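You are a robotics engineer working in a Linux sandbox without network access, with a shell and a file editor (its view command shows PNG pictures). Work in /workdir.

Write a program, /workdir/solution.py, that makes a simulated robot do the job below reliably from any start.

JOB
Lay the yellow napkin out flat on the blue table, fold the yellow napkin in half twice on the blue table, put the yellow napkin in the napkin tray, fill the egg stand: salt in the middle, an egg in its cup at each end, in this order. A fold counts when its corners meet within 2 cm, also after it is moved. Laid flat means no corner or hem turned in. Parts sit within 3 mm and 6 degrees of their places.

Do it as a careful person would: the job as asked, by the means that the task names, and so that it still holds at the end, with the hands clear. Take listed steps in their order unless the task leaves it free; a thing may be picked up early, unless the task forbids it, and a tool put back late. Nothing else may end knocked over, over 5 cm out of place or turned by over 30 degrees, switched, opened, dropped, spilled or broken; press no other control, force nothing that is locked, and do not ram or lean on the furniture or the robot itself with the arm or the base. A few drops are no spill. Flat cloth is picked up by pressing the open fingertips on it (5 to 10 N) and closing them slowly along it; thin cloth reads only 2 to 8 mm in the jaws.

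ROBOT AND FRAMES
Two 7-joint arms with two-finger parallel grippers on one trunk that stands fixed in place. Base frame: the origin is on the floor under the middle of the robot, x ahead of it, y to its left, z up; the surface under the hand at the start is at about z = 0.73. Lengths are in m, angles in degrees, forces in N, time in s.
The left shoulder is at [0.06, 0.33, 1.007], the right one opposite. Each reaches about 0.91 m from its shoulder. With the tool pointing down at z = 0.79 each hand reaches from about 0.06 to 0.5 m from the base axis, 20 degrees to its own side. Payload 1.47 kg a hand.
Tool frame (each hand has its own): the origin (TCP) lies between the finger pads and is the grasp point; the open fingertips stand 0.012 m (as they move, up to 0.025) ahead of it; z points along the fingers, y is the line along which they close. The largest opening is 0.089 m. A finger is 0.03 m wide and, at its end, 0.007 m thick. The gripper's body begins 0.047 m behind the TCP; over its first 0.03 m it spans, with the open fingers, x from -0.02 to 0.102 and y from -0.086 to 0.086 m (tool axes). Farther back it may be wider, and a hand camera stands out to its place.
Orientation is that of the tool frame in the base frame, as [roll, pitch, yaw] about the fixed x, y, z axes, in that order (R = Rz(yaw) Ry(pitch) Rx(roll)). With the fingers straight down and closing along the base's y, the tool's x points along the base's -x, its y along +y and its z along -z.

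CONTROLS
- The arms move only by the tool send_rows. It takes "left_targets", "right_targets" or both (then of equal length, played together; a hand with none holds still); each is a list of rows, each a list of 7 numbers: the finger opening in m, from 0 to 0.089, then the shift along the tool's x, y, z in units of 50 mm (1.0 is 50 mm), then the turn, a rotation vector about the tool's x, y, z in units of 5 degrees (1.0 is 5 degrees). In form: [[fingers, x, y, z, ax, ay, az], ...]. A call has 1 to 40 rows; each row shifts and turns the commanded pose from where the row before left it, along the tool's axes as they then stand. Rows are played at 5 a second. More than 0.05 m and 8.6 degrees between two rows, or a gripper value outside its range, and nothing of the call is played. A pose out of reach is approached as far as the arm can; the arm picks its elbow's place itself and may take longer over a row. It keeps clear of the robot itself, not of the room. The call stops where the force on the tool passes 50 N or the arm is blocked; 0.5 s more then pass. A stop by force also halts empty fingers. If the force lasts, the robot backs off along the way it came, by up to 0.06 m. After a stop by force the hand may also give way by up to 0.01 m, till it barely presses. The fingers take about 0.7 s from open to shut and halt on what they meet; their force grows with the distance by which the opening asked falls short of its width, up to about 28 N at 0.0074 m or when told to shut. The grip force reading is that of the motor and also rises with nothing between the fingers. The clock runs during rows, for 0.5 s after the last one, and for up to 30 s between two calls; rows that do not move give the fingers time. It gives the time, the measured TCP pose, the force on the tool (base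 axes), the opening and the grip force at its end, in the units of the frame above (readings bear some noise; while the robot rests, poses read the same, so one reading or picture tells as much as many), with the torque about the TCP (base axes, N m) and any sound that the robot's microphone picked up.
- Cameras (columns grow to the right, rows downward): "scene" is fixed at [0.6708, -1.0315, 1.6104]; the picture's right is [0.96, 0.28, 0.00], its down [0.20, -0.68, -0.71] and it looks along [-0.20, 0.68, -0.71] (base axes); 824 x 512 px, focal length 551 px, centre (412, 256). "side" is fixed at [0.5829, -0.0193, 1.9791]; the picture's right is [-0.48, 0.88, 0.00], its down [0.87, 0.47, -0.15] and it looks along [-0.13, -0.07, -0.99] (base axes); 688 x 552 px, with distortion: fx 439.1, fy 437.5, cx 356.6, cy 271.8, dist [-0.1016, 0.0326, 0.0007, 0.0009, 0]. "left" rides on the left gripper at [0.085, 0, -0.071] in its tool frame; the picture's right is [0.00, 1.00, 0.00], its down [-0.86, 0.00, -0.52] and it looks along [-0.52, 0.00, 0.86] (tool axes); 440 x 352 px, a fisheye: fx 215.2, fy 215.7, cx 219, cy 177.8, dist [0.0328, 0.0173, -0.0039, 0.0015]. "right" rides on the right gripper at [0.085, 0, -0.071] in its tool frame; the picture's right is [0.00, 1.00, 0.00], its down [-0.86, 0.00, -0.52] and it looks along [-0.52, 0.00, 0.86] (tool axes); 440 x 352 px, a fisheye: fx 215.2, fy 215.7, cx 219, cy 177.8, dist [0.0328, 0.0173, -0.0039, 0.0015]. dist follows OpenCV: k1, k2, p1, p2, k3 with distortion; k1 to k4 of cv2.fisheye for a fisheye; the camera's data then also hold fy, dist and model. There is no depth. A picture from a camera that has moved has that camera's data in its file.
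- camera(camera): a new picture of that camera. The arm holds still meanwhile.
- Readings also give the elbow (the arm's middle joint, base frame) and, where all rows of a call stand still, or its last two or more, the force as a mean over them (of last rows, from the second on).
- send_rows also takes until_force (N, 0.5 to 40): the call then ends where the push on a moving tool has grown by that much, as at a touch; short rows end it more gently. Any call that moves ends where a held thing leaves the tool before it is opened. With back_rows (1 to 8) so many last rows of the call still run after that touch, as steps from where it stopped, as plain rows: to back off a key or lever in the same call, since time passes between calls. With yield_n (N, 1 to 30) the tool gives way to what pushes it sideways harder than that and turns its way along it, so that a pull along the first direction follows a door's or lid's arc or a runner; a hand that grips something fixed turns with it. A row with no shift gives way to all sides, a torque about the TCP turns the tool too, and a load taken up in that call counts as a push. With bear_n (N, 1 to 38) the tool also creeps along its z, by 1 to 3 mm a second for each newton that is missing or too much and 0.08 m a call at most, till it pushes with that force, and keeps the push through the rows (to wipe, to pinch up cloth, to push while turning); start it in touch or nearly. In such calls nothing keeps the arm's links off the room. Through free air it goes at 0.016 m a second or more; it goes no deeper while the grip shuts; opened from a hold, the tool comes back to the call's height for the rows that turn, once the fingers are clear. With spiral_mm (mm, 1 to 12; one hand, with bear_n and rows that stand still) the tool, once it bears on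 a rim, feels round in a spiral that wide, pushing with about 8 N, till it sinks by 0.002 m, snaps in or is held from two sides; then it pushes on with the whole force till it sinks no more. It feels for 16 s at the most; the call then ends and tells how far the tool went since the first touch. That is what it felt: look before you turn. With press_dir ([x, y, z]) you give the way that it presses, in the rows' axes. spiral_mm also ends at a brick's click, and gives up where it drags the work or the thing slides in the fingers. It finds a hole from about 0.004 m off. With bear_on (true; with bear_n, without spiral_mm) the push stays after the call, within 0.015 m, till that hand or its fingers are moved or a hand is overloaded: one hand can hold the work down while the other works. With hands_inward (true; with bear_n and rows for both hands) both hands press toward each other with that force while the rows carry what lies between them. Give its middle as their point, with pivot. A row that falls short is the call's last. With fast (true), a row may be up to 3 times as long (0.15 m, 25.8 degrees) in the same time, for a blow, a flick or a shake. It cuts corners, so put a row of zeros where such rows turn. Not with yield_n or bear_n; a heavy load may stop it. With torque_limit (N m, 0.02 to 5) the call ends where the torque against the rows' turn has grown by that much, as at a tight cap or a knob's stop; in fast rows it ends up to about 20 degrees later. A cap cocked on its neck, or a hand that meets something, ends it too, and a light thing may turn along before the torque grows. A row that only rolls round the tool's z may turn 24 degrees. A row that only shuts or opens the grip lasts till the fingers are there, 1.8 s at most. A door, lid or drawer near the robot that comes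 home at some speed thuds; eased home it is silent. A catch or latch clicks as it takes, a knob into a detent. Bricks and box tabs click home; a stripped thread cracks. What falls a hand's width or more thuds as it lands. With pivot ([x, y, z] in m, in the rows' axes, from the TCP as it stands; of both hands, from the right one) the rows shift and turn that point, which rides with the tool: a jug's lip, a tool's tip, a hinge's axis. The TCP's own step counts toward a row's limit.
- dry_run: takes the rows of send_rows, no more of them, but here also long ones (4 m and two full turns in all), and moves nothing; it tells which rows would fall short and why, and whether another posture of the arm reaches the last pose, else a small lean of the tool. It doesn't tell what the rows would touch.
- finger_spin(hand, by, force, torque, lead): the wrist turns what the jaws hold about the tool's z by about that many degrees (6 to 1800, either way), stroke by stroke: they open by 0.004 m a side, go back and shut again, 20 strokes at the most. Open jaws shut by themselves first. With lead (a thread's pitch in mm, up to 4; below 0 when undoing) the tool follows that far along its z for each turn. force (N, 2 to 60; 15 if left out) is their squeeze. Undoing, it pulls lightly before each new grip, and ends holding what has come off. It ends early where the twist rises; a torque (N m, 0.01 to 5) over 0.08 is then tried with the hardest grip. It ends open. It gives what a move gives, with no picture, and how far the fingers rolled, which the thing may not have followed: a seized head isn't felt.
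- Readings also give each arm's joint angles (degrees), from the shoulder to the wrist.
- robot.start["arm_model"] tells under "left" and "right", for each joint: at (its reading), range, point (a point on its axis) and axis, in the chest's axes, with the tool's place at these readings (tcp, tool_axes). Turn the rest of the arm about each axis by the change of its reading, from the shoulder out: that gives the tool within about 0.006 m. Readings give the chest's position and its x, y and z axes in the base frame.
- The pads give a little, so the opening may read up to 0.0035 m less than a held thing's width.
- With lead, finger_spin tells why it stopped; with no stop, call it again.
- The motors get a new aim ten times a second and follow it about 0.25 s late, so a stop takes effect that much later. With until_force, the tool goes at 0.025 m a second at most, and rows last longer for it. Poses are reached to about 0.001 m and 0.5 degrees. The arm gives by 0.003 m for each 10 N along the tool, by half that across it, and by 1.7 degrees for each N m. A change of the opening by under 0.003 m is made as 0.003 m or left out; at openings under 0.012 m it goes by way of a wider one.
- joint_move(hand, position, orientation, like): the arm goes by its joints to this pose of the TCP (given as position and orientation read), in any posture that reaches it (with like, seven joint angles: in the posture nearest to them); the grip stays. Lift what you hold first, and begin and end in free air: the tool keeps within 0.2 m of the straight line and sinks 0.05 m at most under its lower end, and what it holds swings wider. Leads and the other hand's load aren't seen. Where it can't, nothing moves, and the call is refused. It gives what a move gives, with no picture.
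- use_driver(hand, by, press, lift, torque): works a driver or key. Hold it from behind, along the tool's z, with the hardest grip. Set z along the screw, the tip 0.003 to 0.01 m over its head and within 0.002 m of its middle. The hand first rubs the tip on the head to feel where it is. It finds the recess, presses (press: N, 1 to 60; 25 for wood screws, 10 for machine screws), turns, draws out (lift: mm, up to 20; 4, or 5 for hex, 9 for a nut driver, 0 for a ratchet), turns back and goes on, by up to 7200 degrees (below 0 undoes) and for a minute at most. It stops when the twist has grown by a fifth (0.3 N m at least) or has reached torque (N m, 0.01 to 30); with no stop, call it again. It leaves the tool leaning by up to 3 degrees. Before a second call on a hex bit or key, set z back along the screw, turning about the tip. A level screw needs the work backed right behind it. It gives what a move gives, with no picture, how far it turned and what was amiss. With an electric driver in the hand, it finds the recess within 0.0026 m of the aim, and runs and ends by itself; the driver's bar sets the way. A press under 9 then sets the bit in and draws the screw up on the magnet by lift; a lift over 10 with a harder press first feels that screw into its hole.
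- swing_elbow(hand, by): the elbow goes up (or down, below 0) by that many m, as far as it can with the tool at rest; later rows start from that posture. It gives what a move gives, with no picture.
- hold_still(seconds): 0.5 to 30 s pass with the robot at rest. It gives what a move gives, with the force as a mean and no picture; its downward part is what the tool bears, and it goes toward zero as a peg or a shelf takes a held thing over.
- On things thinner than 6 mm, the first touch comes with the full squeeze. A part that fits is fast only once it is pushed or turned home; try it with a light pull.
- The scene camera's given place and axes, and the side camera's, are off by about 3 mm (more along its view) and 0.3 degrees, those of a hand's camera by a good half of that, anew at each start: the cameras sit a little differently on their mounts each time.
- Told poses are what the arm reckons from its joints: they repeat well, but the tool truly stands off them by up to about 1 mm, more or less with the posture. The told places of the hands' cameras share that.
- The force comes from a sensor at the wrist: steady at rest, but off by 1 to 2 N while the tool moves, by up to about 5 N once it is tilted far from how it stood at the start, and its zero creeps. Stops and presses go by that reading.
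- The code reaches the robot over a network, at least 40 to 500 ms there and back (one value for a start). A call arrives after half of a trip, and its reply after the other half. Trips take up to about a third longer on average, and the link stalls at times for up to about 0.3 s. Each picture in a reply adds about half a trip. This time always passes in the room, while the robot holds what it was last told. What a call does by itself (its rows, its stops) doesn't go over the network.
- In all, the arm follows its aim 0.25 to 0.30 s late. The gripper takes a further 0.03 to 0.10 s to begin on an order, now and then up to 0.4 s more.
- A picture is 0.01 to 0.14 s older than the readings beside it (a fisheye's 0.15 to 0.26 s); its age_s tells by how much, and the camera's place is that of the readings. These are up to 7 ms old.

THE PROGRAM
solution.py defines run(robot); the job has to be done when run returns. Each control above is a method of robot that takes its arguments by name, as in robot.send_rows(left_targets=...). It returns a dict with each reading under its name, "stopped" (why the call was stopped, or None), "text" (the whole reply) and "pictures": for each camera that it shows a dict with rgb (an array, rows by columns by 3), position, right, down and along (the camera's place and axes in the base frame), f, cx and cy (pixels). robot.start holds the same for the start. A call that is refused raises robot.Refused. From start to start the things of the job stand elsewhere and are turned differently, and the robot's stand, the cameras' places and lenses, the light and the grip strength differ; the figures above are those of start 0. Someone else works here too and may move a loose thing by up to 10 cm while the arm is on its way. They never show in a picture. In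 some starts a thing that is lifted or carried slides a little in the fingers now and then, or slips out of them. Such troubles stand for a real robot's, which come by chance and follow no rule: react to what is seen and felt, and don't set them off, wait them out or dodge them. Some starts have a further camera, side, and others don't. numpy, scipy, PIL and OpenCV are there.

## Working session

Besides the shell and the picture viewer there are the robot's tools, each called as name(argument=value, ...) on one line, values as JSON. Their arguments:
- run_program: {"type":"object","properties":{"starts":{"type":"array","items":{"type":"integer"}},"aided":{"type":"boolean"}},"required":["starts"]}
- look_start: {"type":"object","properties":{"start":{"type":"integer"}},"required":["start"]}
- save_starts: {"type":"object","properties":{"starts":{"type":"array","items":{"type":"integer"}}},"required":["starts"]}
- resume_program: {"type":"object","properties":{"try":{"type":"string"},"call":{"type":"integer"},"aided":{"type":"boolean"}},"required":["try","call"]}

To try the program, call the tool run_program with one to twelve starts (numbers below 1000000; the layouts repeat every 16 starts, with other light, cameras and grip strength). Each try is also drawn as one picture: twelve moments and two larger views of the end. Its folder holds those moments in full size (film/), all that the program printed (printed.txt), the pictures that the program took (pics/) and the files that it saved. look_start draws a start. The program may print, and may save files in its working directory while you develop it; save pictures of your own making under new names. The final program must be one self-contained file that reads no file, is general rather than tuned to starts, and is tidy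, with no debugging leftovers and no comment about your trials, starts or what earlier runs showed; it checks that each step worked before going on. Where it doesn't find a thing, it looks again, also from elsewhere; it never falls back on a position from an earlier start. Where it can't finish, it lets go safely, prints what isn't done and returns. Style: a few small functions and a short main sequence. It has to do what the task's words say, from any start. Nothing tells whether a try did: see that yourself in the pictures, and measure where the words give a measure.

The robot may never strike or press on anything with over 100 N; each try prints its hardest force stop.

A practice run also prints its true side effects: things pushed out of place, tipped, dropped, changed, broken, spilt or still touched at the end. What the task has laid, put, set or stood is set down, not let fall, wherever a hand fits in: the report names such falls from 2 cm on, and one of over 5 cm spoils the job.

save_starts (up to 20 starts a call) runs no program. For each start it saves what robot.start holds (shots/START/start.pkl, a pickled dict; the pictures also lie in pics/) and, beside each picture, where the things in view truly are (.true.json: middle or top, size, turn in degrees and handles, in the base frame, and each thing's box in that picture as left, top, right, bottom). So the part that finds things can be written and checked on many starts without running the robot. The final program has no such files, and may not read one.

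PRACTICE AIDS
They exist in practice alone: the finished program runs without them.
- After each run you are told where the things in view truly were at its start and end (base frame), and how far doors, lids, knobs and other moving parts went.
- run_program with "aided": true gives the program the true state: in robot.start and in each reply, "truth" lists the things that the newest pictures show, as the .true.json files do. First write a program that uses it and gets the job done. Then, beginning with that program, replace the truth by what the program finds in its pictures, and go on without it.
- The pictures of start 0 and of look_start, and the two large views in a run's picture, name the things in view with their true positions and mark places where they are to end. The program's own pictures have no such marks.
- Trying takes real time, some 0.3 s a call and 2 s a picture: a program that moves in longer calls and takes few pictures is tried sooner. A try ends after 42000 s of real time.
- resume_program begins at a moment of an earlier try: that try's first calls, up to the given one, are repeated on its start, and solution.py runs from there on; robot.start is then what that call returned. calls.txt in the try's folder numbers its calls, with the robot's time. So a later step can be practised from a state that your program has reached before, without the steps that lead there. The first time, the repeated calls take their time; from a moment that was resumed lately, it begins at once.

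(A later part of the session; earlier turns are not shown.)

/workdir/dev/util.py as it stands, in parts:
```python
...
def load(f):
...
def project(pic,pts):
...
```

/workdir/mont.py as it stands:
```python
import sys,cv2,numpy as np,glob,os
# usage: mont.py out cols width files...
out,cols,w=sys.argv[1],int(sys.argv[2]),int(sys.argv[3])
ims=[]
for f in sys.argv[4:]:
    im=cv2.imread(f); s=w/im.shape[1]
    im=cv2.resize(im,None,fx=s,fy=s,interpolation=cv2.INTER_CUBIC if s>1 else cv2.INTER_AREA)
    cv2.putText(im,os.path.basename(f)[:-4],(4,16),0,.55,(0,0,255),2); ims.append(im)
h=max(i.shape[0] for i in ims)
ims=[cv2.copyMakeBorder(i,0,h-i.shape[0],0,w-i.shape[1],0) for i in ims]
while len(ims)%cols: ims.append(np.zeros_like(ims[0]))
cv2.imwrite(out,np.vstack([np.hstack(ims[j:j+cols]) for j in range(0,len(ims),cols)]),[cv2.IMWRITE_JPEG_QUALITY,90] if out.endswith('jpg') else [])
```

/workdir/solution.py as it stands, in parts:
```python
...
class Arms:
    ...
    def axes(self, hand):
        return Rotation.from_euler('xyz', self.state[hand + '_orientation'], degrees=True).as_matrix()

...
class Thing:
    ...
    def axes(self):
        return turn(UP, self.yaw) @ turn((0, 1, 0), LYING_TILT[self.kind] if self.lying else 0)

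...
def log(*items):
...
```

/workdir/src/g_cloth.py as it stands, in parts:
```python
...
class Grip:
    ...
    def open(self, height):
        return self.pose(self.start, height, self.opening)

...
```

```bash
cd /workdir && python3 - <<'E'
import json,glob
f=sorted(glob.glob('shots/96/pics/*true.json') or glob.glob('shots/*/pics/*scene*true.json'))[0]
d=json.load(open(f))
d=d['things'] if isinstance(d,dict) else d
for o in d:
    if 'napkin' in o['name']: print(json.dumps(o))
E
ls runs/052_start109; cat runs/052_start109/*.txt | grep -i -m5 "true\|lies_open" | cut -c1-600
```

```text
{"name": "yellow napkin", "centre": [0.49, -0.239, 0.754], "corners": [[0.493, -0.33, 0.753], [0.534, -0.315, 0.732], [0.501, -0.121, 0.737], [0.408, -0.177, 0.733]], "top_z": 0.807, "own_corners": [[0.557, -0.243, 0.731], [0.499, -0.328, 0.733], [0.45, -0.306, 0.731], [0.51, -0.154, 0.731]], "lies_open": 0.19, "box": [399, 239, 462, 308]}
{"name": "napkin tray", "centre": [0.43, -0.536, 0.744], "size": [0.245, 0.245, 0.028], "yaw": -84.0, "tilt": 0, "foot_top_z": [0.73, 0.758], "box": [271, 316, 436, 459]}
calls.txt
close_20.png
film
film.png
log.txt
nap_04.png
nap_05.png
nap_06.png
nap_07.png
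nap_08.png
nap_09.png
nap_10.png
nap_13.png
nap_14.png
nap_15.png
nap_19.png
nap_21.png
nap_22.png
nap_23.png
nap_24.png
nap_25.png
peek_16_lift.png
pics
printed.txt
shot_11_lookleft.png
shot_12_lookright.png
shot_17_lookleft.png
shot_18_lookright.png
solution.py
thing_01.png
thing_02.png
thing_03.png
```

```bash
cd /workdir && cat dev/corner_cf.py; cat dev/corner_est.py | head -80; python3 dev/corner_cf.py 2>&1 | tail -40 | cut -c1-200
```

```text
"""fold-1 gaps as they would have been with other corner estimators"""
import pickle,numpy as np,itertools,sys
sys.path[:0]=['/workdir','/workdir/dev']; import solution as S
D=pickle.load(open('v/cloth.pkl','rb')); F=pickle.load(open('v/corners.pkl','rb')); st=np.arange(-50,80.)
def est(c):
    i,j=np.unravel_index(np.where(c,np.add.outer(st,st),999).argmin(),c.shape)
    e={'old':np.array((np.median(st[c[:,j+8:j+36].argmax(0)]),np.median(st[c[i+8:i+32].argmax(1)])))}
    for a in (0.5,0.75,1,2):
        for t in (1.5,3,6):
            w=np.exp(-(np.add.outer(st*a,st)/np.hypot(1,a))/t)*c; w/=w.sum()
            e[f'soft{a}_{t}']=np.array(((w.sum(1)*st).sum(),(w.sum(0)*st).sum()))
    return e
R={}
for s,f in zip(D,F):
    R.setdefault(s['run'],{})[s['tag'],s['hand']]=(est(s['cloth']),f)
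rows=[]
for run,r in R.items():
    if any((t,h) not in r for t in ('before','look1') for h in S.HANDS) or run.endswith('106'): continue
    g=[]
    for h in S.HANDS:
        b,l=r['before',h][1],r['look1',h][1]; d=(b['after'][0]-l['after'][0])*1000
        g.append([d[:2]@l['way'],d[:2]@(-S.SIDE[h]*S.normal(l['way']))])
    if np.abs(g).max()<30: rows.append((run[5:8],np.array(g),r))
print(len(rows))
def stats(nb,nl):
    G=[]
    for batch,g,r in rows:
        d=np.array([r['look1',h][0][nl]-r['look1',h][0]['old']-(r['before',h][0][nb]-r['before',h][0]['old']) for h in S.HANDS])
        u=g[:,0]+d[:,0]; shift=(g[0,1]-g[1,1]+d[0,1]-d[1,1])/2; G.append([*u,shift,g[:,1].mean()])
    G=np.array(G); B=np.array([b for b,_,_ in rows]); res=np.concatenate([G[B==b]-G[B==b].mean(0) for b in set(B)])
    return res.std(0),G[B=='052'].mean(0),G[B=='048'].mean(0),G[B=='040'].mean(0)
names=list(rows[0][2]['before','left'][0])
for nb,nl in [(n,n) for n in names]+[('old','soft1_3'),('soft1_3','old')]:
    print('%-14s %-14s'%(nb,nl),*[np.round(x,1) for x in stats(nb,nl)])
import pickle,numpy as np
D=pickle.load(open('v/cloth.pkl','rb')); st=np.arange(-50,80.)
def est(c):
    i,j=np.unravel_index(np.where(c,np.add.outer(st,st),999).argmin(),c.shape)
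    if min(i,j)<10 or max(i,j)>90: return None
    e={'old':(np.median(st[c[:,j+8:j+36].argmax(0)]),np.median(st[c[i+8:i+32].argmax(1)])),'tip':(st[i],st[j])}
    for a in (0.5,1,2):
        for t in (1.5,3):
            w=np.exp(-(np.add.outer(st*a,st)/np.hypot(1,a))/t)*c; w/=w.sum()
            e[f'soft{a}_{t}']=((w.sum(1)*st).sum(),(w.sum(0)*st).sum())
    for lo,hi in ((0,8),(2,12),(4,16)):
        e[f'edge{lo}_{hi}']=(np.median(st[c[:,j+lo:j+hi].argmax(0)]),np.median(st[c[i+lo:i+hi].argmax(1)]))
    return e
for tag,key in (('before','true'),('look1','true'),('look1','after'),('look2','after')):
    R=[(s,est(s['cloth'])) for s in D if s['tag']==tag]; R=[(s,e) for s,e in R if e]
    print(tag,key,len(R))
    for name in R[0][1]:
        E=np.array([s[key][:2]-e[name] for s,e in R]); h=np.array([s['hand']=='left' for s,e in R])
        mad=np.abs(E-np.median(E,0)).mean(0)*1.25
        print('  %-12s mean %5.1f %5.1f  sd %4.1f %4.1f  robust %4.1f %4.1f  L-R %s'%(name,*E.mean(0),*E.std(0),*mad,np.round(E[h].mean(0)-E[~h].mean(0),1) if (~h).any() else ''))
/workdir/dev/corner_cf.py:10: RuntimeWarning: invalid value encountered in divide
  w=np.exp(-(np.add.outer(st*a,st)/np.hypot(1,a))/t)*c; w/=w.sum()
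33
old            old            [6.4 6.3 5.3 4.5] [ 4.2  8.2 -4.8  2.2] [1.2 0.7 0.2 6.2] [ 2.1 -0.1  1.3  3.1]
soft0.5_1.5    soft0.5_1.5    [6.7 7.5 4.4 4.5] [ 6.5  3.1 -3.   2.2] [-2.7  0.3  0.   6.2] [ 0.7 -1.7  2.1  3.1]
soft0.5_3      soft0.5_3      [6.9 7.2 4.5 4.5] [ 6.9  3.6 -3.4  2.2] [-1.5  0.2 -0.   6.2] [ 1.2 -2.   2.   3.1]
soft0.5_6      soft0.5_6      [7.2 6.9 4.6 4.5] [ 6.3  4.6 -3.7  2.2] [-0.5 -0.3 -0.2  6.2] [ 1.8 -1.9  2.   3.1]
soft0.75_1.5   soft0.75_1.5   [6.2 6.8 4.  4.5] [ 5.2  4.3 -2.4  2.2] [-2.1  0.2 -0.2  6.2] [ 1.5 -1.5  1.9  3.1]
soft0.75_3     soft0.75_3     [6.4 6.7 4.1 4.5] [ 5.7  4.4 -2.8  2.2] [-1.6  0.2 -0.2  6.2] [ 1.6 -1.6  1.9  3.1]
soft0.75_6     soft0.75_6     [6.7 6.6 4.3 4.5] [ 5.8  5.1 -3.2  2.2] [-0.6  0.2 -0.2  6.2] [ 2.  -1.5  2.   3.1]
soft1_1.5      soft1_1.5      [6.3 6.5 3.7 4.5] [ 4.7  5.  -2.   2.2] [-1.5  0.1 -0.5  6.2] [ 1.8 -1.4  1.8  3.1]
soft1_3        soft1_3        [6.4 6.4 3.8 4.5] [ 5.2  5.  -2.4  2.2] [-1.3  0.3 -0.3  6.2] [ 2.  -1.4  1.8  3.1]
soft1_6        soft1_6        [6.5 6.4 4.1 4.5] [ 5.4  5.5 -2.9  2.2] [-0.5  0.4 -0.3  6.2] [ 2.2 -1.3  2.1  3.1]
soft2_1.5      soft2_1.5      [6.7 6.3 3.4 4.5] [ 4.   5.7 -1.3  2.2] [-0.6  1.  -0.4  6.2] [ 2.6 -1.1  1.5  3.1]
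soft2_3        soft2_3        [6.5 6.2 3.6 4.5] [ 4.4  6.  -1.5  2.2] [-0.4  0.9 -0.6  6.2] [ 2.6 -0.9  2.   3.1]
soft2_6        soft2_6        [6.5 6.2 4.  4.5] [ 4.7  6.5 -1.8  2.2] [ 0.   0.8 -0.4  6.2] [ 2.5 -0.6  2.8  3.1]
old            soft1_3        [6.1 6.5 4.9 4.5] [ 9.7 11.5 -3.7  2.2] [ 5.8  6.8 -0.2  6.2] [6.3 5.2 0.2 3.1]
soft1_3        old            [6.7 6.4 4.4 4.5] [-0.4  1.7 -3.5  2.2] [-5.9 -5.8  0.1  6.2] [-2.3 -6.7  2.9  3.1]
```

```bash
cd /workdir && cat dev/corner_data.py; cat dev/f1.py | head -60; cat dev/aim2.py
```

```text
"""collects the hand-camera views of near corners (before fold 1, look 1, look 2) with the true corners"""
import sys; sys.path[:0]=['/workdir','/workdir/dev']
from util import *; import re,ast,solution as S
def own(l): return np.array(ast.literal_eval(re.search(r'own=(\[\[.*?\]\])',l).group(1)))
data=[]
for d in sys.argv[1:]:
    try: L=open(d+'/log.txt').read().split('\n')
    except FileNotFoundError: continue
    rel=[i for i,l in enumerate(L) if 'TRUTH released' in l]
    if not rel: continue
    vec=lambda key:np.array(ast.literal_eval(re.search(r'\[.*?\]',next(l for l in L if key in l)).group(0)))/1000
    lens={'left':vec(' lens ['),'right':vec('lens right')}
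    last=lambda key,end: max(i for i in range(end) if key in L[i])
    calls=[l.split() for l in open(d+'/calls.txt')]
    files=sorted(f for f in glob.glob(d+'/pics/*.json') if 'true' not in f)
    cams={h:[(f,json.load(open(f))) for f in files if f.endswith(h+'.json')] for h in S.HANDS}
    def grab(tag,line,truth,after,z):
        m=re.search(r'corners (\[.*?\]|None) (\[.*?\]|None) expected (\[\[.*\]\])',line)
        exp=np.array(ast.literal_eval(m.group(3))); way=S.normal(S.unit(exp[1]-exp[0]))
        for k,h in enumerate(S.HANDS):
            if tag=='look2' and k: continue
            want=exp[k]+z[1]*way+z[2]*S.SIDE[h]*S.normal(way)
            e,f=min((np.linalg.norm(np.array(p['position'])-np.r_[want,z[0]]),f) for f,p in cams[h])
            if e>0.045: print('no pic',d,tag,h,round(e,3)); continue
            pic=load(f[:-4]+'png'); axes=np.c_[-(0.86*pic['down']+0.52*pic['along']),pic['right'],0.86*pic['along']-0.52*pic['down']]
            pic['position']=pic['position']+axes@lens[h]
            order=np.argsort(np.linalg.norm(truth[:,:2]-exp[k],axis=1)+5*np.maximum(0,truth[:,2]-0.765))[:1+(tag=='look2')]
            data.append(dict(run=d,tag=tag,hand=h,pic=pic,exp=exp[k],way=way,true=truth[order],after=after[order],old=ast.literal_eval(m.group(1+k))))
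    b=last('TRUTH before',rel[0]); k=last('TRUTH look',rel[0])
    if re.search(r'corners .* expected \[\[',L[last(' corners ',b)]): grab('before',L[last(' corners ',b)],own(L[b]),own(L[rel[0]]),(0.947,0.009,0.067))
    if re.search(r'corners .* expected \[\[',L[last(' corners ',k)]): grab('look1',L[last(' corners ',k)],own(L[k]),own(L[rel[0]]),(0.895,0.08,0.067))
    if len(rel)>1 and d[5:8]>='046':
        k=last('TRUTH look',rel[1]); grab('look2',L[last(' corners ',k)],own(L[k]),own(L[rel[1]]),(0.89,0.165,0.02))
pickle.dump(data,open('v/corners.pkl','wb')); print(len(data),{t:sum(s['tag']==t for s in data) for t in ('before','look1','look2')})
"""fold 1 per corner: held corner before (vs vision), widths, landing vs tips; lower corner vs vision; result"""
import sys,re,ast,numpy as np
def own(l): return np.array(ast.literal_eval(re.search(r'own=(\[\[.*?\]\])',l).group(1)))*1000
def nums(l): return [float(x) for x in re.findall(r'-?\d+\.\d+(?:e-?\d+)?',l)][1:]
for d in sys.argv[1:]:
    L=open(d+'/log.txt').read().split('\n')
    r=next((i for i,l in enumerate(L) if 'TRUTH released' in l),None)
    if r is None: continue
    last=lambda key,end: max(i for i in range(end) if key in L[i])
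    b=last('TRUTH before',r); c0=last(' corners ',b); c1=last(' corners ',r); p=last(' pinch ',r); t=last(' tips ',r)
    if 'None' in L[c0]+L[c1]: continue
    v0=np.array(nums(L[c0])[:4]).reshape(2,2)*1000; v1=np.array(nums(L[c1])[:4]).reshape(2,2)*1000
    tips=np.array(nums(L[t])[:6]).reshape(2,3)*1000; w=np.array(nums(L[t])[6:8])*1000; pw=np.array(nums(L[p])[-4:])*1000
    B,R=own(L[b]),own(L[r]); held=[np.linalg.norm(B[:,:2]-v,axis=1).argmin() for v in v0]; rest=[k for k in range(4) if k not in held]
    for k,s in enumerate((1,-1)):
        def fr(q,v): 
            a=v[0]-v[1]; a=a/np.linalg.norm(a); return np.round([q[0]*a[1]-q[1]*a[0],s*(q[:2]@a)]).astype(int)
        low=min(rest,key=lambda j:np.linalg.norm(R[j,:2]-v1[k])); h=held[k]
        f=lambda a:'%4d%4d'%tuple(a)
        print(d[5:8],d[-2:],'LR'[k],'before',f(fr(B[h,:2]-v0[k],v0)),'z%3d'%(B[h,2]-730),'w %4.1f %4.1f %4.1f'%(pw[k],pw[2+k],w[k]),'| held-tips',f(fr(R[h,:2]-tips[k,:2],v1)),'z%3d'%(R[h,2]-730),'| low zb%3d'%(B[low,2]-730),f(fr(R[low,:2]-v1[k],v1)),'z%3d'%(R[low,2]-730),'| gap',f(fr(R[h]-R[low],v1)),'%3d'%np.linalg.norm(R[h]-R[low]))
"""fold 2: where the corners end against the left fingertip and the seen lower corner"""
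import sys,re,json,numpy as np
def own(l): return np.array(json.loads(re.search(r'own=(\[\[.*?\]\])',l).group(1)))
for d in sys.argv[1:]:
    L=open(d+'/log.txt').read().split('\n')
    for i,l in enumerate(L):
        if 'FOLD out' in l and "'left'" in l:
            R=L[i:i+22]
            g=lambda k:next((x for x in R if k in x),None)
            if not g('TRUTH released') or not g('tips'): continue
            look,rel,bef=own(g('TRUTH look')),own(g('TRUTH released')),own(g('TRUTH before'))
            top=np.argsort(-look[:,2])[:2]; low=[k for k in range(4) if k not in top]
            tip=np.array(json.loads(re.search(r'tips (\[\[.*?\]\])',g('tips')).group(1)))[0]
            m=re.search(r'corners (\[.*?\]|None)',g(' corners ')).group(1); seen=np.array(json.loads(m)) if m!='None' else np.full(2,np.nan)
            mid=json.loads(re.search(r'(\[[^\[]*\]) span',l).group(1)); span=float(l.split()[-1])
            f=lambda v:str(np.round(1000*np.array(v)).astype(int).tolist()).replace(' ','')
            st=next((x for x in L[i:] if 'TRUTH in ' in x or 'TRUTH stowed' in x),'')
            print(d[5:].replace('start',''),'pre',f(bef[top,:2]-(mid[0],mid[1]+span/2)),'top-tip',f(rel[top,:2]-tip[:2]),'z',f(rel[top,2]-.73),'low-seen',f(rel[low,:2]-seen),f(rel[low,2]-.73),'top-low',f(rel[top,:2].mean(0)-rel[low,:2].mean(0)),g('TRUTH released').split()[4],st.split()[4] if st else '','JUMP' if g('SHORT') else '')
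```

```bash
cd /workdir && python3 dev/f1.py runs/048_* runs/052_* 2>&1 | cut -c1-200; python3 dev/aim2.py runs/048_* runs/052_* | cut -c1-220
```

```text
048 80 L before    3   0 z  6 w  2.0  2.0  2.0 | held-tips  -20  17 z 15 | low zb 13   -5   2 z  1 | gap    4  -1  14
048 80 R before   10 -13 z 17 w  2.0  2.0  2.0 | held-tips  -19   4 z 18 | low zb  1   -3  -3 z  7 | gap    3  -9  14
048 81 L before    8 -12 z  8 w  3.9  2.1  2.1 | held-tips  -16   3 z 16 | low zb 10    0   2 z  3 | gap    4 -12  18
048 81 R before    3  -2 z  1 w  2.1  2.1  2.1 | held-tips  -18  16 z  9 | low zb 14    0  -4 z  1 | gap    2   6  10
048 82 L before    0   2 z  1 w  1.5  1.5  1.5 | held-tips  -17  23 z  9 | low zb  2   -1   5 z  8 | gap    2   0   2
048 82 R before    0  -4 z  1 w  1.9  1.9  1.9 | held-tips  -20  12 z  7 | low zb 16    3   2 z  1 | gap   -2  -9  11
048 83 L before    1   0 z  1 w  2.0  2.0  2.0 | held-tips  -24  19 z  2 | low zb 13   -6  -1 z  1 | gap    1   3   3
048 83 R before    2  -2 z  1 w  2.0  2.0  2.0 | held-tips  -16   8 z  3 | low zb  6   -7   7 z  6 | gap    9 -17  19
048 85 L before    5   5 z 16 w  1.9  1.9  1.9 | held-tips  -10  18 z 21 | low zb  1   -3   1 z  6 | gap   13  -8  21
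048 85 R before    4  -2 z  8 w  8.1  8.4  8.4 | held-tips  -19  13 z 12 | low zb  1    0  -3 z  7 | gap    0  -9  10
048 86 L before    0   1 z  0 w  4.3  2.0  2.0 | held-tips  -20  17 z  2 | low zb  1   -2  -2 z  1 | gap    1  -7   7
048 86 R before   -2   9 z 16 w  5.1  2.0  2.0 | held-tips  -15  33 z 11 | low zb  2    3  -1 z  7 | gap    2   8   9
048 89 L before    1   1 z  4 w  4.8  1.9  1.9 | held-tips  -17  14 z 19 | low zb  1    5  -6 z 13 | gap   -3   3   7
048 89 R before    0  -3 z  1 w  7.7  1.9  1.9 | held-tips  -19   4 z  5 | low zb  1   -5   1 z  9 | gap    5 -15  16
048 90 L before    4  -7 z 14 w  3.5  1.9  1.9 | held-tips  -28   4 z 22 | low zb 12   -4   0 z  1 | gap   -4 -14  25
048 90 R before   -1   7 z  4 w  8.3  1.9  1.9 | held-tips  -36   8 z  1 | low zb  1   -1   6 z  1 | gap  -17 -16  22
048 91 L before    1   3 z  2 w  1.6  1.6  1.6 | held-tips  -28  17 z 12 | low zb  1    0  -1 z  8 | gap  -10   3  11
048 91 R before    1   0 z  1 w  3.6  2.3  2.3 | held-tips  -15  19 z 11 | low zb 21   -1   3 z  1 | gap    5   1  11
048 94 L before   12  -8 z  7 w  1.6  1.6  1.6 | held-tips   -5  -2 z 15 | low zb  6   -6   2 z  5 | gap   20 -21  30
048 94 R before    0   3 z  1 w  1.6  1.6  1.6 | held-tips  -18   8 z  9 | low zb 12    2  -1 z  1 | gap   -1  -7  10
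048 95 L before    1  -1 z  2 w  1.6  1.6  1.6 | held-tips  -29   4 z  9 | low zb  7    2   9 z  1 | gap  -13 -19  24
048 95 R before   -1  -2 z 11 w  1.6  1.6  1.6 | held-tips  -16  14 z 12 | low zb  1    1   3 z  2 | gap    2  -1  10
052 00 L before    6   4 z  1 w  2.0  2.0  2.0 | held-tips  -15  21 z  1 | low zb  6    0  -3 z  1 | gap    4   6   7
052 00 R before    2  -9 z  1 w  2.8  2.5  2.5 | held-tips  -21   6 z  2 | low zb  6   -2   4 z  1 | gap    1 -15  15
052 01 L before   -1   8 z  1 w  7.3  2.1  2.1 | held-tips  -18  22 z  8 | low zb  1    3  -8 z  8 | gap   -2  11  11
052 01 R before   -2   0 z  2 w  8.8  9.1  8.8 | held-tips  -23  13 z  4 | low zb  9   -2   3 z  1 | gap   -1  -9   9
052 03 L before    2   3 z  8 w  1.6  1.6  1.6 | held-tips  -21  13 z 18 | low zb  3    3   1 z  9 | gap   -5  -3  10
052 03 R before    2   0 z  1 w  3.5  1.9  1.9 | held-tips  -16  15 z  2 | low zb  3   -6   1 z  1 | gap    8  -2   8
052 06 L before    3   1 z  5 w  1.9  1.9  1.9 | held-tips  -27  12 z 13 | low zb  3    7 -10 z  8 | gap  -15  -2  15
052 06 R before   23 -16 z 13 w  1.9  1.9  1.9 | held-tips   -5  11 z 16 | low zb 12   -9   2 z  1 | gap   23 -15  31
052 08 L before    1   6 z  1 w  1.9  1.9  1.9 | held-tips  -21  19 z  5 | low zb 20   -4  -3 z  1 | gap    3   4   6
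052 08 R before    2  -8 z  1 w  8.4  8.4  8.7 | held-tips  -18   8 z  2 | low zb 11   -1  -1 z  1 | gap    2 -10  10
052 09 L before    0   1 z  1 w  4.8  2.0  2.0 | held-tips  -13  17 z  7 | low zb 10   -6  -3 z  1 | gap   12   7  15
052 09 R before    0  -1 z  1 w  2.0  2.0  2.0 | held-tips  -16   9 z  7 | low zb 13   -6   5 z  1 | gap    9  -8  13
052 10 L before   -1   2 z  1 w  2.0  2.0  2.0 | held-tips  -18  20 z  4 | low zb 10   -4  -2 z  1 | gap    5   7   9
052 10 R before   10  -9 z 10 w  2.0  2.0  2.0 | held-tips  -17   4 z 15 | low zb  6   -5   0 z  1 | gap    6 -12  19
052 11 L before    1   1 z  3 w  1.7  1.7  1.7 | held-tips   -9  11 z  1 | low zb 12    0  -1 z  1 | gap   10   3  10
052 11 R before    1   0 z  1 w  6.1  2.1  2.1 | held-tips  -16  10 z  3 | low zb  1   -9   3 z  8 | gap   12  -3  13
052 96 L before    5   0 z  1 w  1.6  1.6  1.6 | held-tips  -17  11 z  6 | low zb  1   -3   3 z 11 | gap    5 -13  14
052 96 R before    0   0 z  1 w  2.0  2.0  2.0 | held-tips   -1  14 z  3 | low zb 12   -4   0 z  1 | gap   22  -7  23
052 98 L before    0   3 z  1 w  2.1  2.1  2.1 | held-tips  -14  14 z  2 | low zb  1   -1   1 z  1 | gap    6  -2   6
052 98 R before   -2  -4 z  1 w  2.3  2.3  2.3 | held-tips  -12  14 z  6 | low zb  1   -5   2 z 11 | gap   11  -3  12
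052 99 L before    0  -3 z  2 w  4.6  1.9  1.9 | held-tips  -17  12 z 10 | low zb 18   -2  -8 z  7 | gap    4   6   7
052 99 R before   -2  -1 z  1 w  1.9  1.9  1.9 | held-tips  -15  15 z  4 | low zb  9   -8   2 z  3 | gap   12  -1  12
048_80 pre [[1,44],[7,40]] top-tip [[0,39],[4,37]] z [12,15] low-seen [[4,0],[8,7]] [13,2] top-low [7,-7] 19 24 
048_81 pre [[-4,40],[4,43]] top-tip [[15,64],[14,63]] z [5,2] low-seen [[2,1],[13,7]] [8,1] top-low [19,16] 32 29 JUMP
048_82 pre [[5,42],[-3,39]] top-tip [[-6,35],[-11,27]] z [12,3] low-seen [[1,3],[-2,1]] [4,4] top-low [4,-14] 19 24 
048_83 pre [[-7,42],[11,33]] top-tip [[-9,35],[7,26]] z [3,5] low-seen [[13,9],[-3,4]] [2,6] top-low [6,-17] 28 34 
048_86 pre [[-4,40],[-13,35]] top-tip [[5,64],[13,61]] z [6,17] low-seen [[23,8],[-2,7]] [1,1] top-low [9,11] 31 31 JUMP
048_89 pre [[-6,50],[10,43]] top-tip [[-1,54],[10,51]] z [9,10] low-seen [[10,2],[11,-3]] [1,2] top-low [7,9] 18 13 JUMP
048_91 pre [[6,42],[-4,43]] top-tip [[-3,37],[-1,43]] z [5,13] low-seen [[3,0],[6,-9]] [1,2] top-low [5,2] 15 14 
048_95 pre [[-3,44],[-4,42]] top-tip [[4,54],[5,53]] z [8,14] low-seen [[11,2],[3,-13]] [3,8] top-low [9,15] 26 23 JUMP
052_100 pre [[-3,45],[10,42]] top-tip [[-3,46],[20,38]] z [5,6] low-seen [[7,3],[7,0]] [5,5] top-low [7,7] 24 24 
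052_101 pre [[-2,46],[-1,45]] top-tip [[3,51],[-4,43]] z [15,7] low-seen [[11,1],[8,-5]] [8,3] top-low [-5,14] 24 19 
052_103 pre [[-7,43],[-3,51]] top-tip [[1,51],[-1,53]] z [2,1] low-seen [[10,3],[3,-6]] [1,1] top-low [-2,19] 25 23 
052_108 pre [[5,40],[2,45]] top-tip [[16,52],[5,52]] z [3,1] low-seen [[17,2],[14,-3]] [5,3] top-low [1,19] 22 17 
052_109 pre [[4,35],[4,43]] top-tip [[3,42],[-4,46]] z [7,1] low-seen [[5,1],[7,0]] [2,4] top-low [1,10] 14 12 
052_110 pre [[3,47],[-3,40]] top-tip [[-6,47],[10,39]] z [1,14] low-seen [[3,2],[2,-6]] [1,3] top-low [6,11] 21 20 
052_111 pre [[6,54],[4,38]] top-tip [[-1,49],[0,39]] z [7,8] low-seen [[6,1],[6,-3]] [1,1] top-low [-1,10] 18 14 
052_96 pre [[-6,50],[-1,28]] top-tip [[3,53],[8,31]] z [1,6] low-seen [[4,3],[7,-10]] [1,2] top-low [6,11] 29 25 
052_98 pre [[-6,48],[2,37]] top-tip [[0,50],[3,27]] z [7,5] low-seen [[7,-1],[-1,-6]] [1,1] top-low [5,8] 24 22 
052_99 pre [[-8,42],[-9,47]] top-tip [[-3,47],[-4,51]] z [8,6] low-seen [[9,9],[11,4]] [4,4] top-low [-9,8] 17 15 
```

```bash
cd /workdir && python3 mont.py v/m.jpg 4 400 $(ls runs/052_*/close_*.png | head -12) && ls runs/052_*/close_*.png
```

```text
runs/052_start100/close_17.png
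runs/052_start101/close_18.png
runs/052_start103/close_20.png
runs/052_start108/close_16.png
runs/052_start109/close_20.png
runs/052_start110/close_18.png
runs/052_start111/close_18.png
runs/052_start96/close_21.png
runs/052_start98/close_16.png
runs/052_start99/close_20.png
```

View /workdir/v/m.jpg

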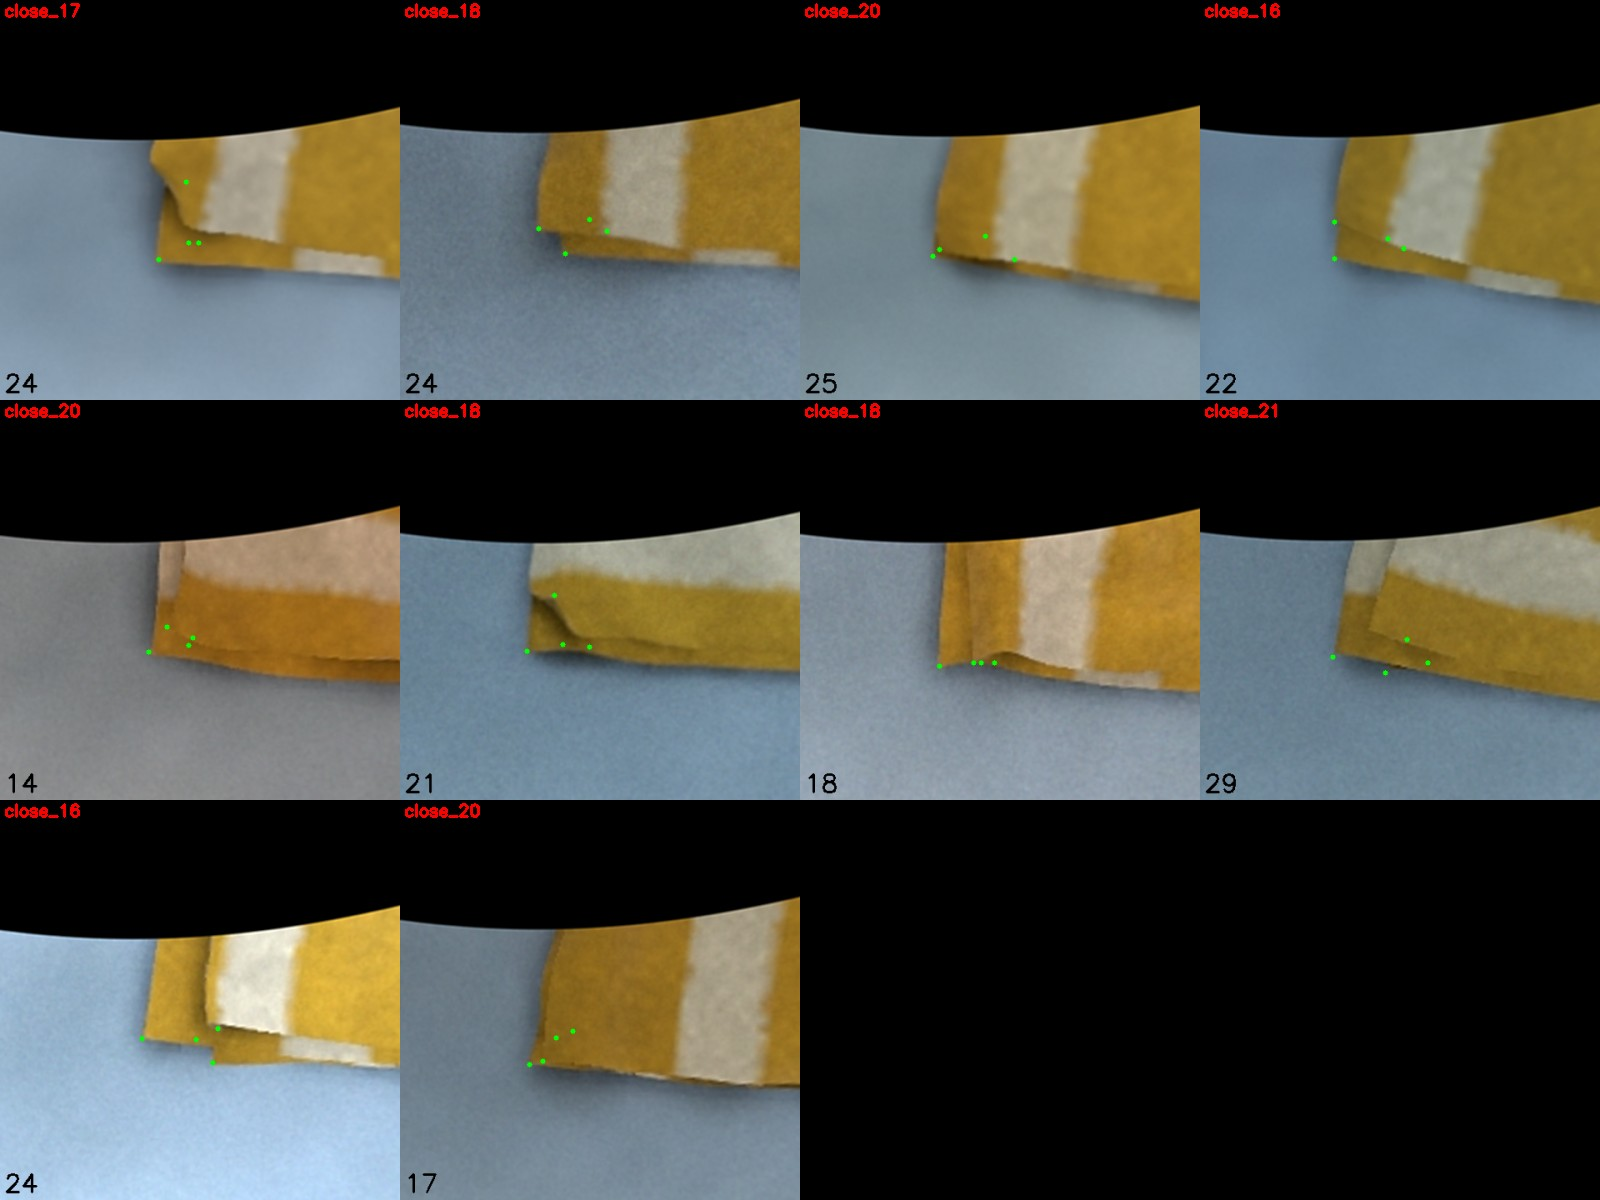

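```bash
cd /workdir && for d in runs/052_*; do echo $d; grep -E "WALLS|SQUARE" $d/log.txt | cut -c1-130; done
```

```text
runs/052_start100
 317.2 WALLS 24 [[45, 47, 5], [53, 69, 6], [51, 51, 4], [54, 53, 4]] top 0.761 tray [0.714, -0.423] -76.000 None
 317.2 SQUARE -0.004 0.163 [0.0907, 0.0871] [0.0356, 0.0447]
 328.9 WALLS 23 [[12, 9, 5], [22, 30, 6], [20, 13, 4], [23, 14, 4]] top 0.761 tray [0.714, -0.423] -76.000 [-1.6935, -1.3284]
 328.9 SQUARE 0.008 -0.861 [0.0939, 0.0837] [0.0006, 0.0042]
 340.8 WALLS 23 [[5, 0, 5], [14, 21, 6], [11, 3, 4], [14, 4, 4]] top 0.760 tray [0.714, -0.423] -76.000 [-1.9853, -1.92]
 340.8 SQUARE 0.008 1.572 [0.0959, 0.0917] [-0.0147, -0.012]
 352.4 WALLS 24 [[12, 3, 5], [21, 26, 6], [18, 7, 4], [21, 7, 4]] top 0.760 tray [0.714, -0.423] -76.000 [-1.182, -1.9753]
runs/052_start101
 338.2 WALLS 19 [[42, 43, 7], [37, 47, 15], [46, 50, 6], [52, 48, 3]] top 0.764 tray [0.452, -0.367] -117.000 None
 338.2 SQUARE -0.004 1.276 [0.0945, 0.0864] [0.0312, 0.0351]
 350.2 WALLS 20 [[16, 9, 7], [11, 13, 14], [20, 17, 6], [27, 15, 3]] top 0.764 tray [0.452, -0.367] -117.000 [1.7313, -1.4634]
 350.2 SQUARE 0.008 -0.865 [0.0998, 0.0891] [-0.0015, 0.0006]
 363.7 WALLS 20 [[10, 4, 7], [5, 8, 14], [14, 12, 6], [21, 9, 3]] top 0.764 tray [0.452, -0.367] -117.000 [0.8204, -1.7153]
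 363.7 SQUARE 0.008 -1.408 [0.1078, 0.0911] [-0.0177, -0.0142]
 377.2 WALLS 19 [[18, 12, 7], [13, 16, 15], [22, 19, 6], [28, 17, 3]] top 0.764 tray [0.452, -0.367] -117.000 [0.6476, -1.8861]
runs/052_start103
 465.5 WALLS 23 [[29, 53, 1], [33, 54, 2], [40, 58, 1], [52, 51, 1]] top 0.760 tray [0.677, -0.481] -117.000 None
 465.5 SQUARE -0.004 0.401 [0.095, 0.0814] [0.0282, 0.0425]
 480.7 WALLS 24 [[5, 16, 1], [10, 17, 2], [16, 21, 1], [29, 15, 1]] top 0.760 tray [0.677, -0.481] -117.000 [1.5031, -1.4666]
 480.7 SQUARE 0.008 1.569 [0.0953, 0.0794] [0.0043, 0.0051]
 497.4 WALLS 21 [[1, 2, 1], [3, 4, 2], [8, 7, 1], [21, 2, 1]] top 0.760 tray [0.677, -0.481] -117.000 [1.675, -1.4789]
 497.4 SQUARE 0.008 1.245 [0.1039, 0.0894] [-0.0154, -0.0135]
 514.4 WALLS 21 [[6, 4, 1], [9, 6, 2], [15, 10, 1], [28, 4, 1]] top 0.760 tray [0.677, -0.481] -117.000 [1.6236, -1.5638]
runs/052_start104
runs/052_start106
runs/052_start108
 315.5 WALLS 17 [[33, 46, 1], [33, 55, 3], [42, 51, 4], [49, 49, 2]] top 0.758 tray [0.678, -0.331] -109.000 None
 315.5 SQUARE -0.004 -0.265 [0.0928, 0.0827] [0.033, 0.0394]
 330.5 WALLS 17 [[3, 14, 1], [4, 24, 3], [12, 19, 3], [19, 16, 2]] top 0.758 tray [0.678, -0.331] -109.000 [1.246, -0.0963]
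 330.5 SQUARE 0.008 -0.072 [0.0971, 0.0816] [-0.0011, 0.0028]
 343.9 WALLS 16 [[-1, 5, 1], [0, 14, 2], [7, 10, 3], [14, 8, 3]] top 0.758 tray [0.678, -0.331] -109.000 [1.3141, 0.0331]
 343.9 SQUARE 0.008 1.072 [0.0982, 0.0928] [-0.0134, -0.0154]
 357.4 WALLS 16 [[4, 11, 1], [5, 20, 2], [12, 16, 3], [19, 14, 2]] top 0.758 tray [0.678, -0.331] -109.000 [2.1721, -0.184]
runs/052_start109
 461.1 WALLS 12 [[55, 54, 2], [50, 56, 6], [47, 47, 1], [56, 56, 3]] top 0.772 tray [0.689, -0.506] -79.000 None
 461.1 SQUARE -0.004 -0.959 [0.0884, 0.0828] [0.0423, 0.0454]
 476.8 WALLS 12 [[16, 15, 2], [11, 17, 6], [8, 9, 1], [18, 17, 3]] top 0.772 tray [0.689, -0.506] -79.000 [1.1614, 0.5597]
 476.8 SQUARE 0.008 -1.914 [0.0902, 0.0813] [0.0012, 0.0066]
 494.2 WALLS 8 [[7, 3, 2], [2, 6, 6], [0, 2, 1], [7, 5, 3]] top 0.772 tray [0.689, -0.506] -79.000 [1.0011, 0.7539]
 494.2 SQUARE 0.008 1.675 [0.0921, 0.0841] [-0.0141, -0.0098]
 509.9 WALLS 9 [[12, 4, 2], [7, 7, 6], [5, 1, 1], [13, 6, 3]] top 0.772 tray [0.689, -0.506] -79.000 [1.3327, 0.6382]
runs/052_start110
 379.6 WALLS 20 [[49, 51, 1], [45, 63, 13], [39, 48, 1], [56, 49, 4]] top 0.763 tray [0.648, -0.396] -66.000 None
 379.6 SQUARE -0.004 -0.618 [0.086, 0.0812] [0.0356, 0.0483]
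 395.0 WALLS 21 [[18, 8, 1], [14, 21, 13], [8, 5, 1], [25, 6, 4]] top 0.763 tray [0.648, -0.396] -66.000 [-1.1529, -1.631]
 395.0 SQUARE 0.008 -0.942 [0.0887, 0.0809] [0.0026, 0.0028]
 410.2 WALLS 21 [[8, 1, 3], [3, 15, 15], [1, 0, 1], [16, 1, 6]] top 0.763 tray [0.648, -0.396] -66.000 [-0.9886, -1.7095]
 410.2 SQUARE 0.008 -0.352 [0.0975, 0.0862] [-0.0136, -0.0135]
 426.8 WALLS 21 [[11, 5, 1], [7, 18, 14], [2, 3, 1], [19, 5, 5]] top 0.763 tray [0.648, -0.396] -66.000 [-1.2568, -1.6937]
runs/052_start111
 334.1 WALLS 14 [[26, 54, 7], [33, 54, 5], [34, 55, 1], [39, 53, 1]] top 0.758 tray [0.654, -0.475] -124.000 None
 334.1 SQUARE -0.004 1.787 [0.0917, 0.0811] [0.0269, 0.0472]
 345.6 WALLS 14 [[6, 10, 7], [14, 11, 5], [14, 10, 1], [19, 10, 1]] top 0.758 tray [0.654, -0.475] -124.000 [0.0371, -2.1249]
 345.6 SQUARE 0.008 -1.230 [0.0948, 0.0898] [0.0019, -0.0083]
 357.1 WALLS 14 [[0, 10, 6], [8, 13, 5], [8, 12, 1], [13, 11, 1]] top 0.758 tray [0.654, -0.475] -124.000 [0.1456, -2.2005]
 357.1 SQUARE 0.008 1.225 [0.0956, 0.0943] [-0.0129, -0.0136]
 369.6 WALLS 15 [[3, 12, 7], [10, 15, 5], [11, 12, 1], [16, 13, 1]] top 0.758 tray [0.654, -0.475] -124.000 [-0.174, -2.0906]
runs/052_start96
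 458.8 WALLS 25 [[44, 47, 1], [31, 50, 1], [54, 59, 5], [49, 49, 1]] top 0.765 tray [0.43, -0.536] -84.000 None
 458.8 SQUARE -0.004 1.723 [0.0857, 0.0838] [0.0345, 0.0448]
 474.0 WALLS 26 [[14, 6, 1], [2, 8, 1], [25, 19, 5], [21, 8, 1]] top 0.764 tray [0.43, -0.536] -84.000 [0.9341, 0.8505]
 474.0 SQUARE 0.008 2.179 [0.0807, 0.0847] [0.0035, 0.0035]
 489.3 WALLS 20 [[8, 0, 1], [1, 1, 2], [18, 9, 10], [13, 1, 2]] top 0.761 tray [0.43, -0.536] -84.000 [1.1431, 0.7242]
 489.3 SQUARE 0.008 -1.520 [0.0948, 0.0855] [-0.0125, -0.0114]
 504.2 WALLS 22 [[8, 3, 1], [0, 4, 2], [19, 13, 8], [13, 5, 1]] top 0.760 tray [0.43, -0.536] -84.000 [0.84, 0.7761]
runs/052_start98
 357.4 WALLS 22 [[41, 49, 10], [61, 53, 5], [51, 49, 2], [59, 41, 1]] top 0.760 tray [0.604, -0.388] -91.000 None
 357.4 SQUARE -0.004 -3.753 [0.096, 0.0867] [0.0326, 0.0444]
 373.5 WALLS 21 [[8, 16, 10], [28, 19, 5], [18, 15, 2], [25, 8, 1]] top 0.760 tray [0.604, -0.388] -91.000 [0.3255, 0.1108]
 373.5 SQUARE 0.008 -4.855 [0.1193, 0.0942] [-0.0231, -0.0083]
 391.1 WALLS 21 [[16, 23, 10], [36, 25, 5], [25, 22, 2], [32, 13, 1]] top 0.760 tray [0.604, -0.388] -91.000 [0.2051, -0.0181]
 391.1 SQUARE 0.008 4.580 [0.0963, 0.0853] [0.0159, 0.0038]
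 407.2 WALLS 21 [[0, 4, 12], [19, 10, 5], [8, 6, 1], [17, 0, 1]] top 0.760 tray [0.604, -0.388] -91.000 [0.4828, -0.035]
runs/052_start99
 399.9 WALLS 15 [[39, 52, 3], [45, 54, 3], [34, 46, 11], [36, 45, 12]] top 0.753 tray [0.605, -0.518] -95.000 None
 399.9 SQUARE -0.004 1.175 [0.0873, 0.0858] [0.0338, 0.0405]
 412.3 WALLS 16 [[11, 16, 3], [17, 18, 3], [6, 9, 11], [8, 9, 12]] top 0.753 tray [0.605, -0.518] -95.000 [-0.1924, 1.0958]
 412.3 SQUARE 0.008 2.806 [0.0786, 0.0889] [0.0068, 0.0028]
 424.9 WALLS 12 [[3, 4, 7], [8, 8, 5], [1, 0, 10], [2, 0, 12]] top 0.753 tray [0.605, -0.518] -95.000 [0.9031, 0.406]
 424.9 SQUARE 0.008 0.189 [0.0887, 0.0895] [-0.014, -0.0112]
 437.5 WALLS 15 [[6, 9, 3], [12, 11, 3], [3, 2, 11], [5, 2, 12]] top 0.754 tray [0.605, -0.518] -95.000 [0.0828, 0.5928]
```

```bash
cd /workdir && cat > dev/tabs.py <<'E'
"""fold 1: the held corner against the fingertips at the look, and after release"""
import sys,re,ast,glob,json,numpy as np,cv2
sys.path[:0]=['/workdir','/workdir/dev']
from util import *
def own(l): return np.array(ast.literal_eval(re.search(r'own=(\[\[.*?\]\])',l).group(1)))
def nums(l): return [float(x) for x in re.findall(r'-?\d+\.\d+(?:e-?\d+)?',l)][1:]
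rows=[]
for d in sys.argv[1:]:
    L=open(d+'/log.txt').read().split('\n')
    r=next((i for i,l in enumerate(L) if 'TRUTH released' in l),None)
    if r is None: continue
    last=lambda key,end: max(i for i in range(end) if key in L[i])
    k=last('TRUTH look',r); c1=last(' corners ',r); t=last(' tips ',r); p=last(' pinch ',r)
    m=re.search(r'expected (\[\[.*\]\])',L[c1])
    if not m: continue
    exp=np.array(ast.literal_eval(m.group(1))); side=(exp[0]-exp[1])/np.linalg.norm(exp[0]-exp[1]); way=np.array([side[1],-side[0]])
    tips=np.array(nums(L[t])[:6]).reshape(2,3); K,R=own(L[k]),own(L[r])
    lean=re.findall(r"\[(-?\d\.\d+), (-?\d\.\d+)\]\)",L[p])
    files=sorted(f for f in glob.glob(d+'/pics/*.json') if 'true' not in f)
    for j,(h,s) in enumerate((('left',1),('right',-1))):
        want=np.r_[exp[j]+0.08*way+0.067*s*side,0.895]
        e,f=min((np.linalg.norm(np.array(json.load(open(f))['position'])-want),f) for f in files if f.endswith(h+'.json'))
        if e>0.045: continue
        pic=load(f[:-4]+'png'); axes=np.c_[-(0.857*pic['down']+0.515*pic['along']),pic['right'],0.857*pic['along']-0.515*pic['down']]
        tip=pic['position']-axes@[0.085,0,-0.071]+0.026*axes[:,2]
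        i=np.linalg.norm(K-tip,axis=1).argmin(); g=(K[i]-tip)*1000; a=(R[i]-tips[j])*1000
        rows.append(dict(name=d[5:8]+'_'+d.split('start')[1]+h[0],look=[g[:2]@way,s*g[:2]@side,g[2]],after=[a[:2]@way,s*a[:2]@side,R[i,2]*1000-730],pic=pic,lean=lean[j],corner=K[i],hand=h,axes=axes))
rows.sort(key=lambda r:r['after'][0])
import pickle; pickle.dump(rows,open('v/tabs.pkl','wb'))
import solution as S
tiles=[]
for r in rows:
    print('%-10s'%r['name'],'look %4.0f %4.0f %4.0f'%tuple(r['look']),'after %4.0f %4.0f %4.0f'%tuple(r['after']),r['lean'])
    im=np.ascontiguousarray(cv2.resize(r['pic']['rgb'][170:270,170:270,::-1],None,fx=2,fy=2,interpolation=cv2.INTER_CUBIC))
    q=(S.project(r['pic'],r['corner'])-(170,170)+.5)*2; cv2.circle(im,(int(q[0]),int(q[1])),2,(0,0,255),-1)
    if r['hand']=='right': im=np.ascontiguousarray(im[:,::-1])
    cv2.putText(im,'%s %.0f'%(r['name'][4:],r['after'][0]),(2,195),0,.6,(0,255,0),2); tiles.append(im)
tiles+=[np.zeros_like(tiles[0])]*(-len(tiles)%8)
cv2.imwrite('v/m.jpg',np.vstack([np.hstack(tiles[i:i+8]) for i in range(0,len(tiles),8)]))
E
python3 dev/tabs.py runs/048_* runs/052_*
```

```text
048_90r    look    0   23   15 after  -36    9    1 ('0.0', '0.0')
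048_91l    look   -0   12   23 after  -29   17   12 ('0.0', '0.0')
048_95l    look   -0   14   11 after  -29    7    9 ('0.0', '0.0')
048_90l    look   -0    1   25 after  -28    3   22 ('0.0', '0.0')
052_106l   look    0   14   13 after  -27   12   13 ('0.0', '0.0')
048_83l    look   -1   18    2 after  -24   19    2 ('0.0', '0.0')
052_101r   look   -3   15    3 after  -23   13    4 ('0.0', '0.0')
052_103l   look   -0   17   12 after  -22   12   18 ('0.0', '0.0')
052_108l   look   -1   20    2 after  -21   19    5 ('0.0', '0.0')
048_86l    look   -0   18    3 after  -21   16    2 ('0.0', '0.0')
048_80l    look    1   15   16 after  -21   16   15 ('0.0', '0.0')
052_100r   look    0    2    3 after  -21    6    2 ('0.0', '0.0')
048_82r    look    0   15    4 after  -20   12    7 ('0.0', '0.0')
048_85r    look   -4    6   14 after  -19   13   12 ('0.0', '0.0')
048_89r    look   -1    1    1 after  -19    4    5 ('0.0', '0.0')
048_80r    look    0   -1   25 after  -19    4   18 ('0.0', '0.0')
048_94r    look    0   20    3 after  -18    8    9 ('0.0', '0.0')
052_101l   look   -0   22    3 after  -18   22    8 ('0.0', '0.0')
048_95r    look   -2   15   15 after  -18   12   12 ('0.0', '0.0')
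052_110l   look   -0   20    2 after  -18   20    4 ('0.0', '0.0')
052_108r   look   -5    9   -2 after  -18    9    2 ('0.0', '0.0')
048_81r    look    0   17    2 after  -17   16    9 ('0.0', '0.0')
052_96l    look   -1    9   10 after  -17   11    6 ('0.0', '0.0')
048_89l    look    0   13   25 after  -17   14   19 ('0.0', '0.0')
052_110r   look    0   -1   12 after  -17    4   15 ('0.0', '0.0')
052_99l    look   -0   14    3 after  -17   12   10 ('0.0', '0.0')
048_82l    look   -1   20    2 after  -17   24    9 ('0.0', '0.0')
052_109r   look   -1    8   11 after  -16    9    7 ('0.0', '0.0')
048_83r    look   -0    5    2 after  -16    8    3 ('0.0', '0.0')
048_81l    look   -0    4   15 after  -16    2   16 ('0.0', '0.0')
052_103r   look   -1   17    4 after  -15   16    2 ('0.0', '0.0')
052_111r   look   -1   12    1 after  -15   10    3 ('0.0', '0.0')
052_99r    look   -1   16    1 after  -15   15    4 ('0.0', '0.0')
052_100l   look    1   19    2 after  -15   22    1 ('0.0', '0.0')
052_98l    look   -8    5  -19 after  -15   13    2 ('0.0', '0.0')
048_91r    look   -0   19    3 after  -15   19   11 ('0.0', '0.0')
048_86r    look   -0   30    0 after  -13   34   11 ('0.0', '0.0')
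052_109l   look   -0   16    1 after  -13   17    7 ('0.0', '0.0')
052_98r    look   -0   14    2 after  -12   14    6 ('0.0', '0.0')
048_85l    look    0   11   20 after  -10   18   21 ('0.0', '0.0')
052_111l   look    0    9  -17 after   -9   11    1 ('0.0', '0.0')
052_106r   look    0    9   14 after   -6   11   16 ('0.0', '0.0')
048_94l    look    0   -5    4 after   -5   -2   15 ('0.0', '0.0')
052_96r    look   -1   15    2 after   -1   14    3 ('0.0', '0.0')
```

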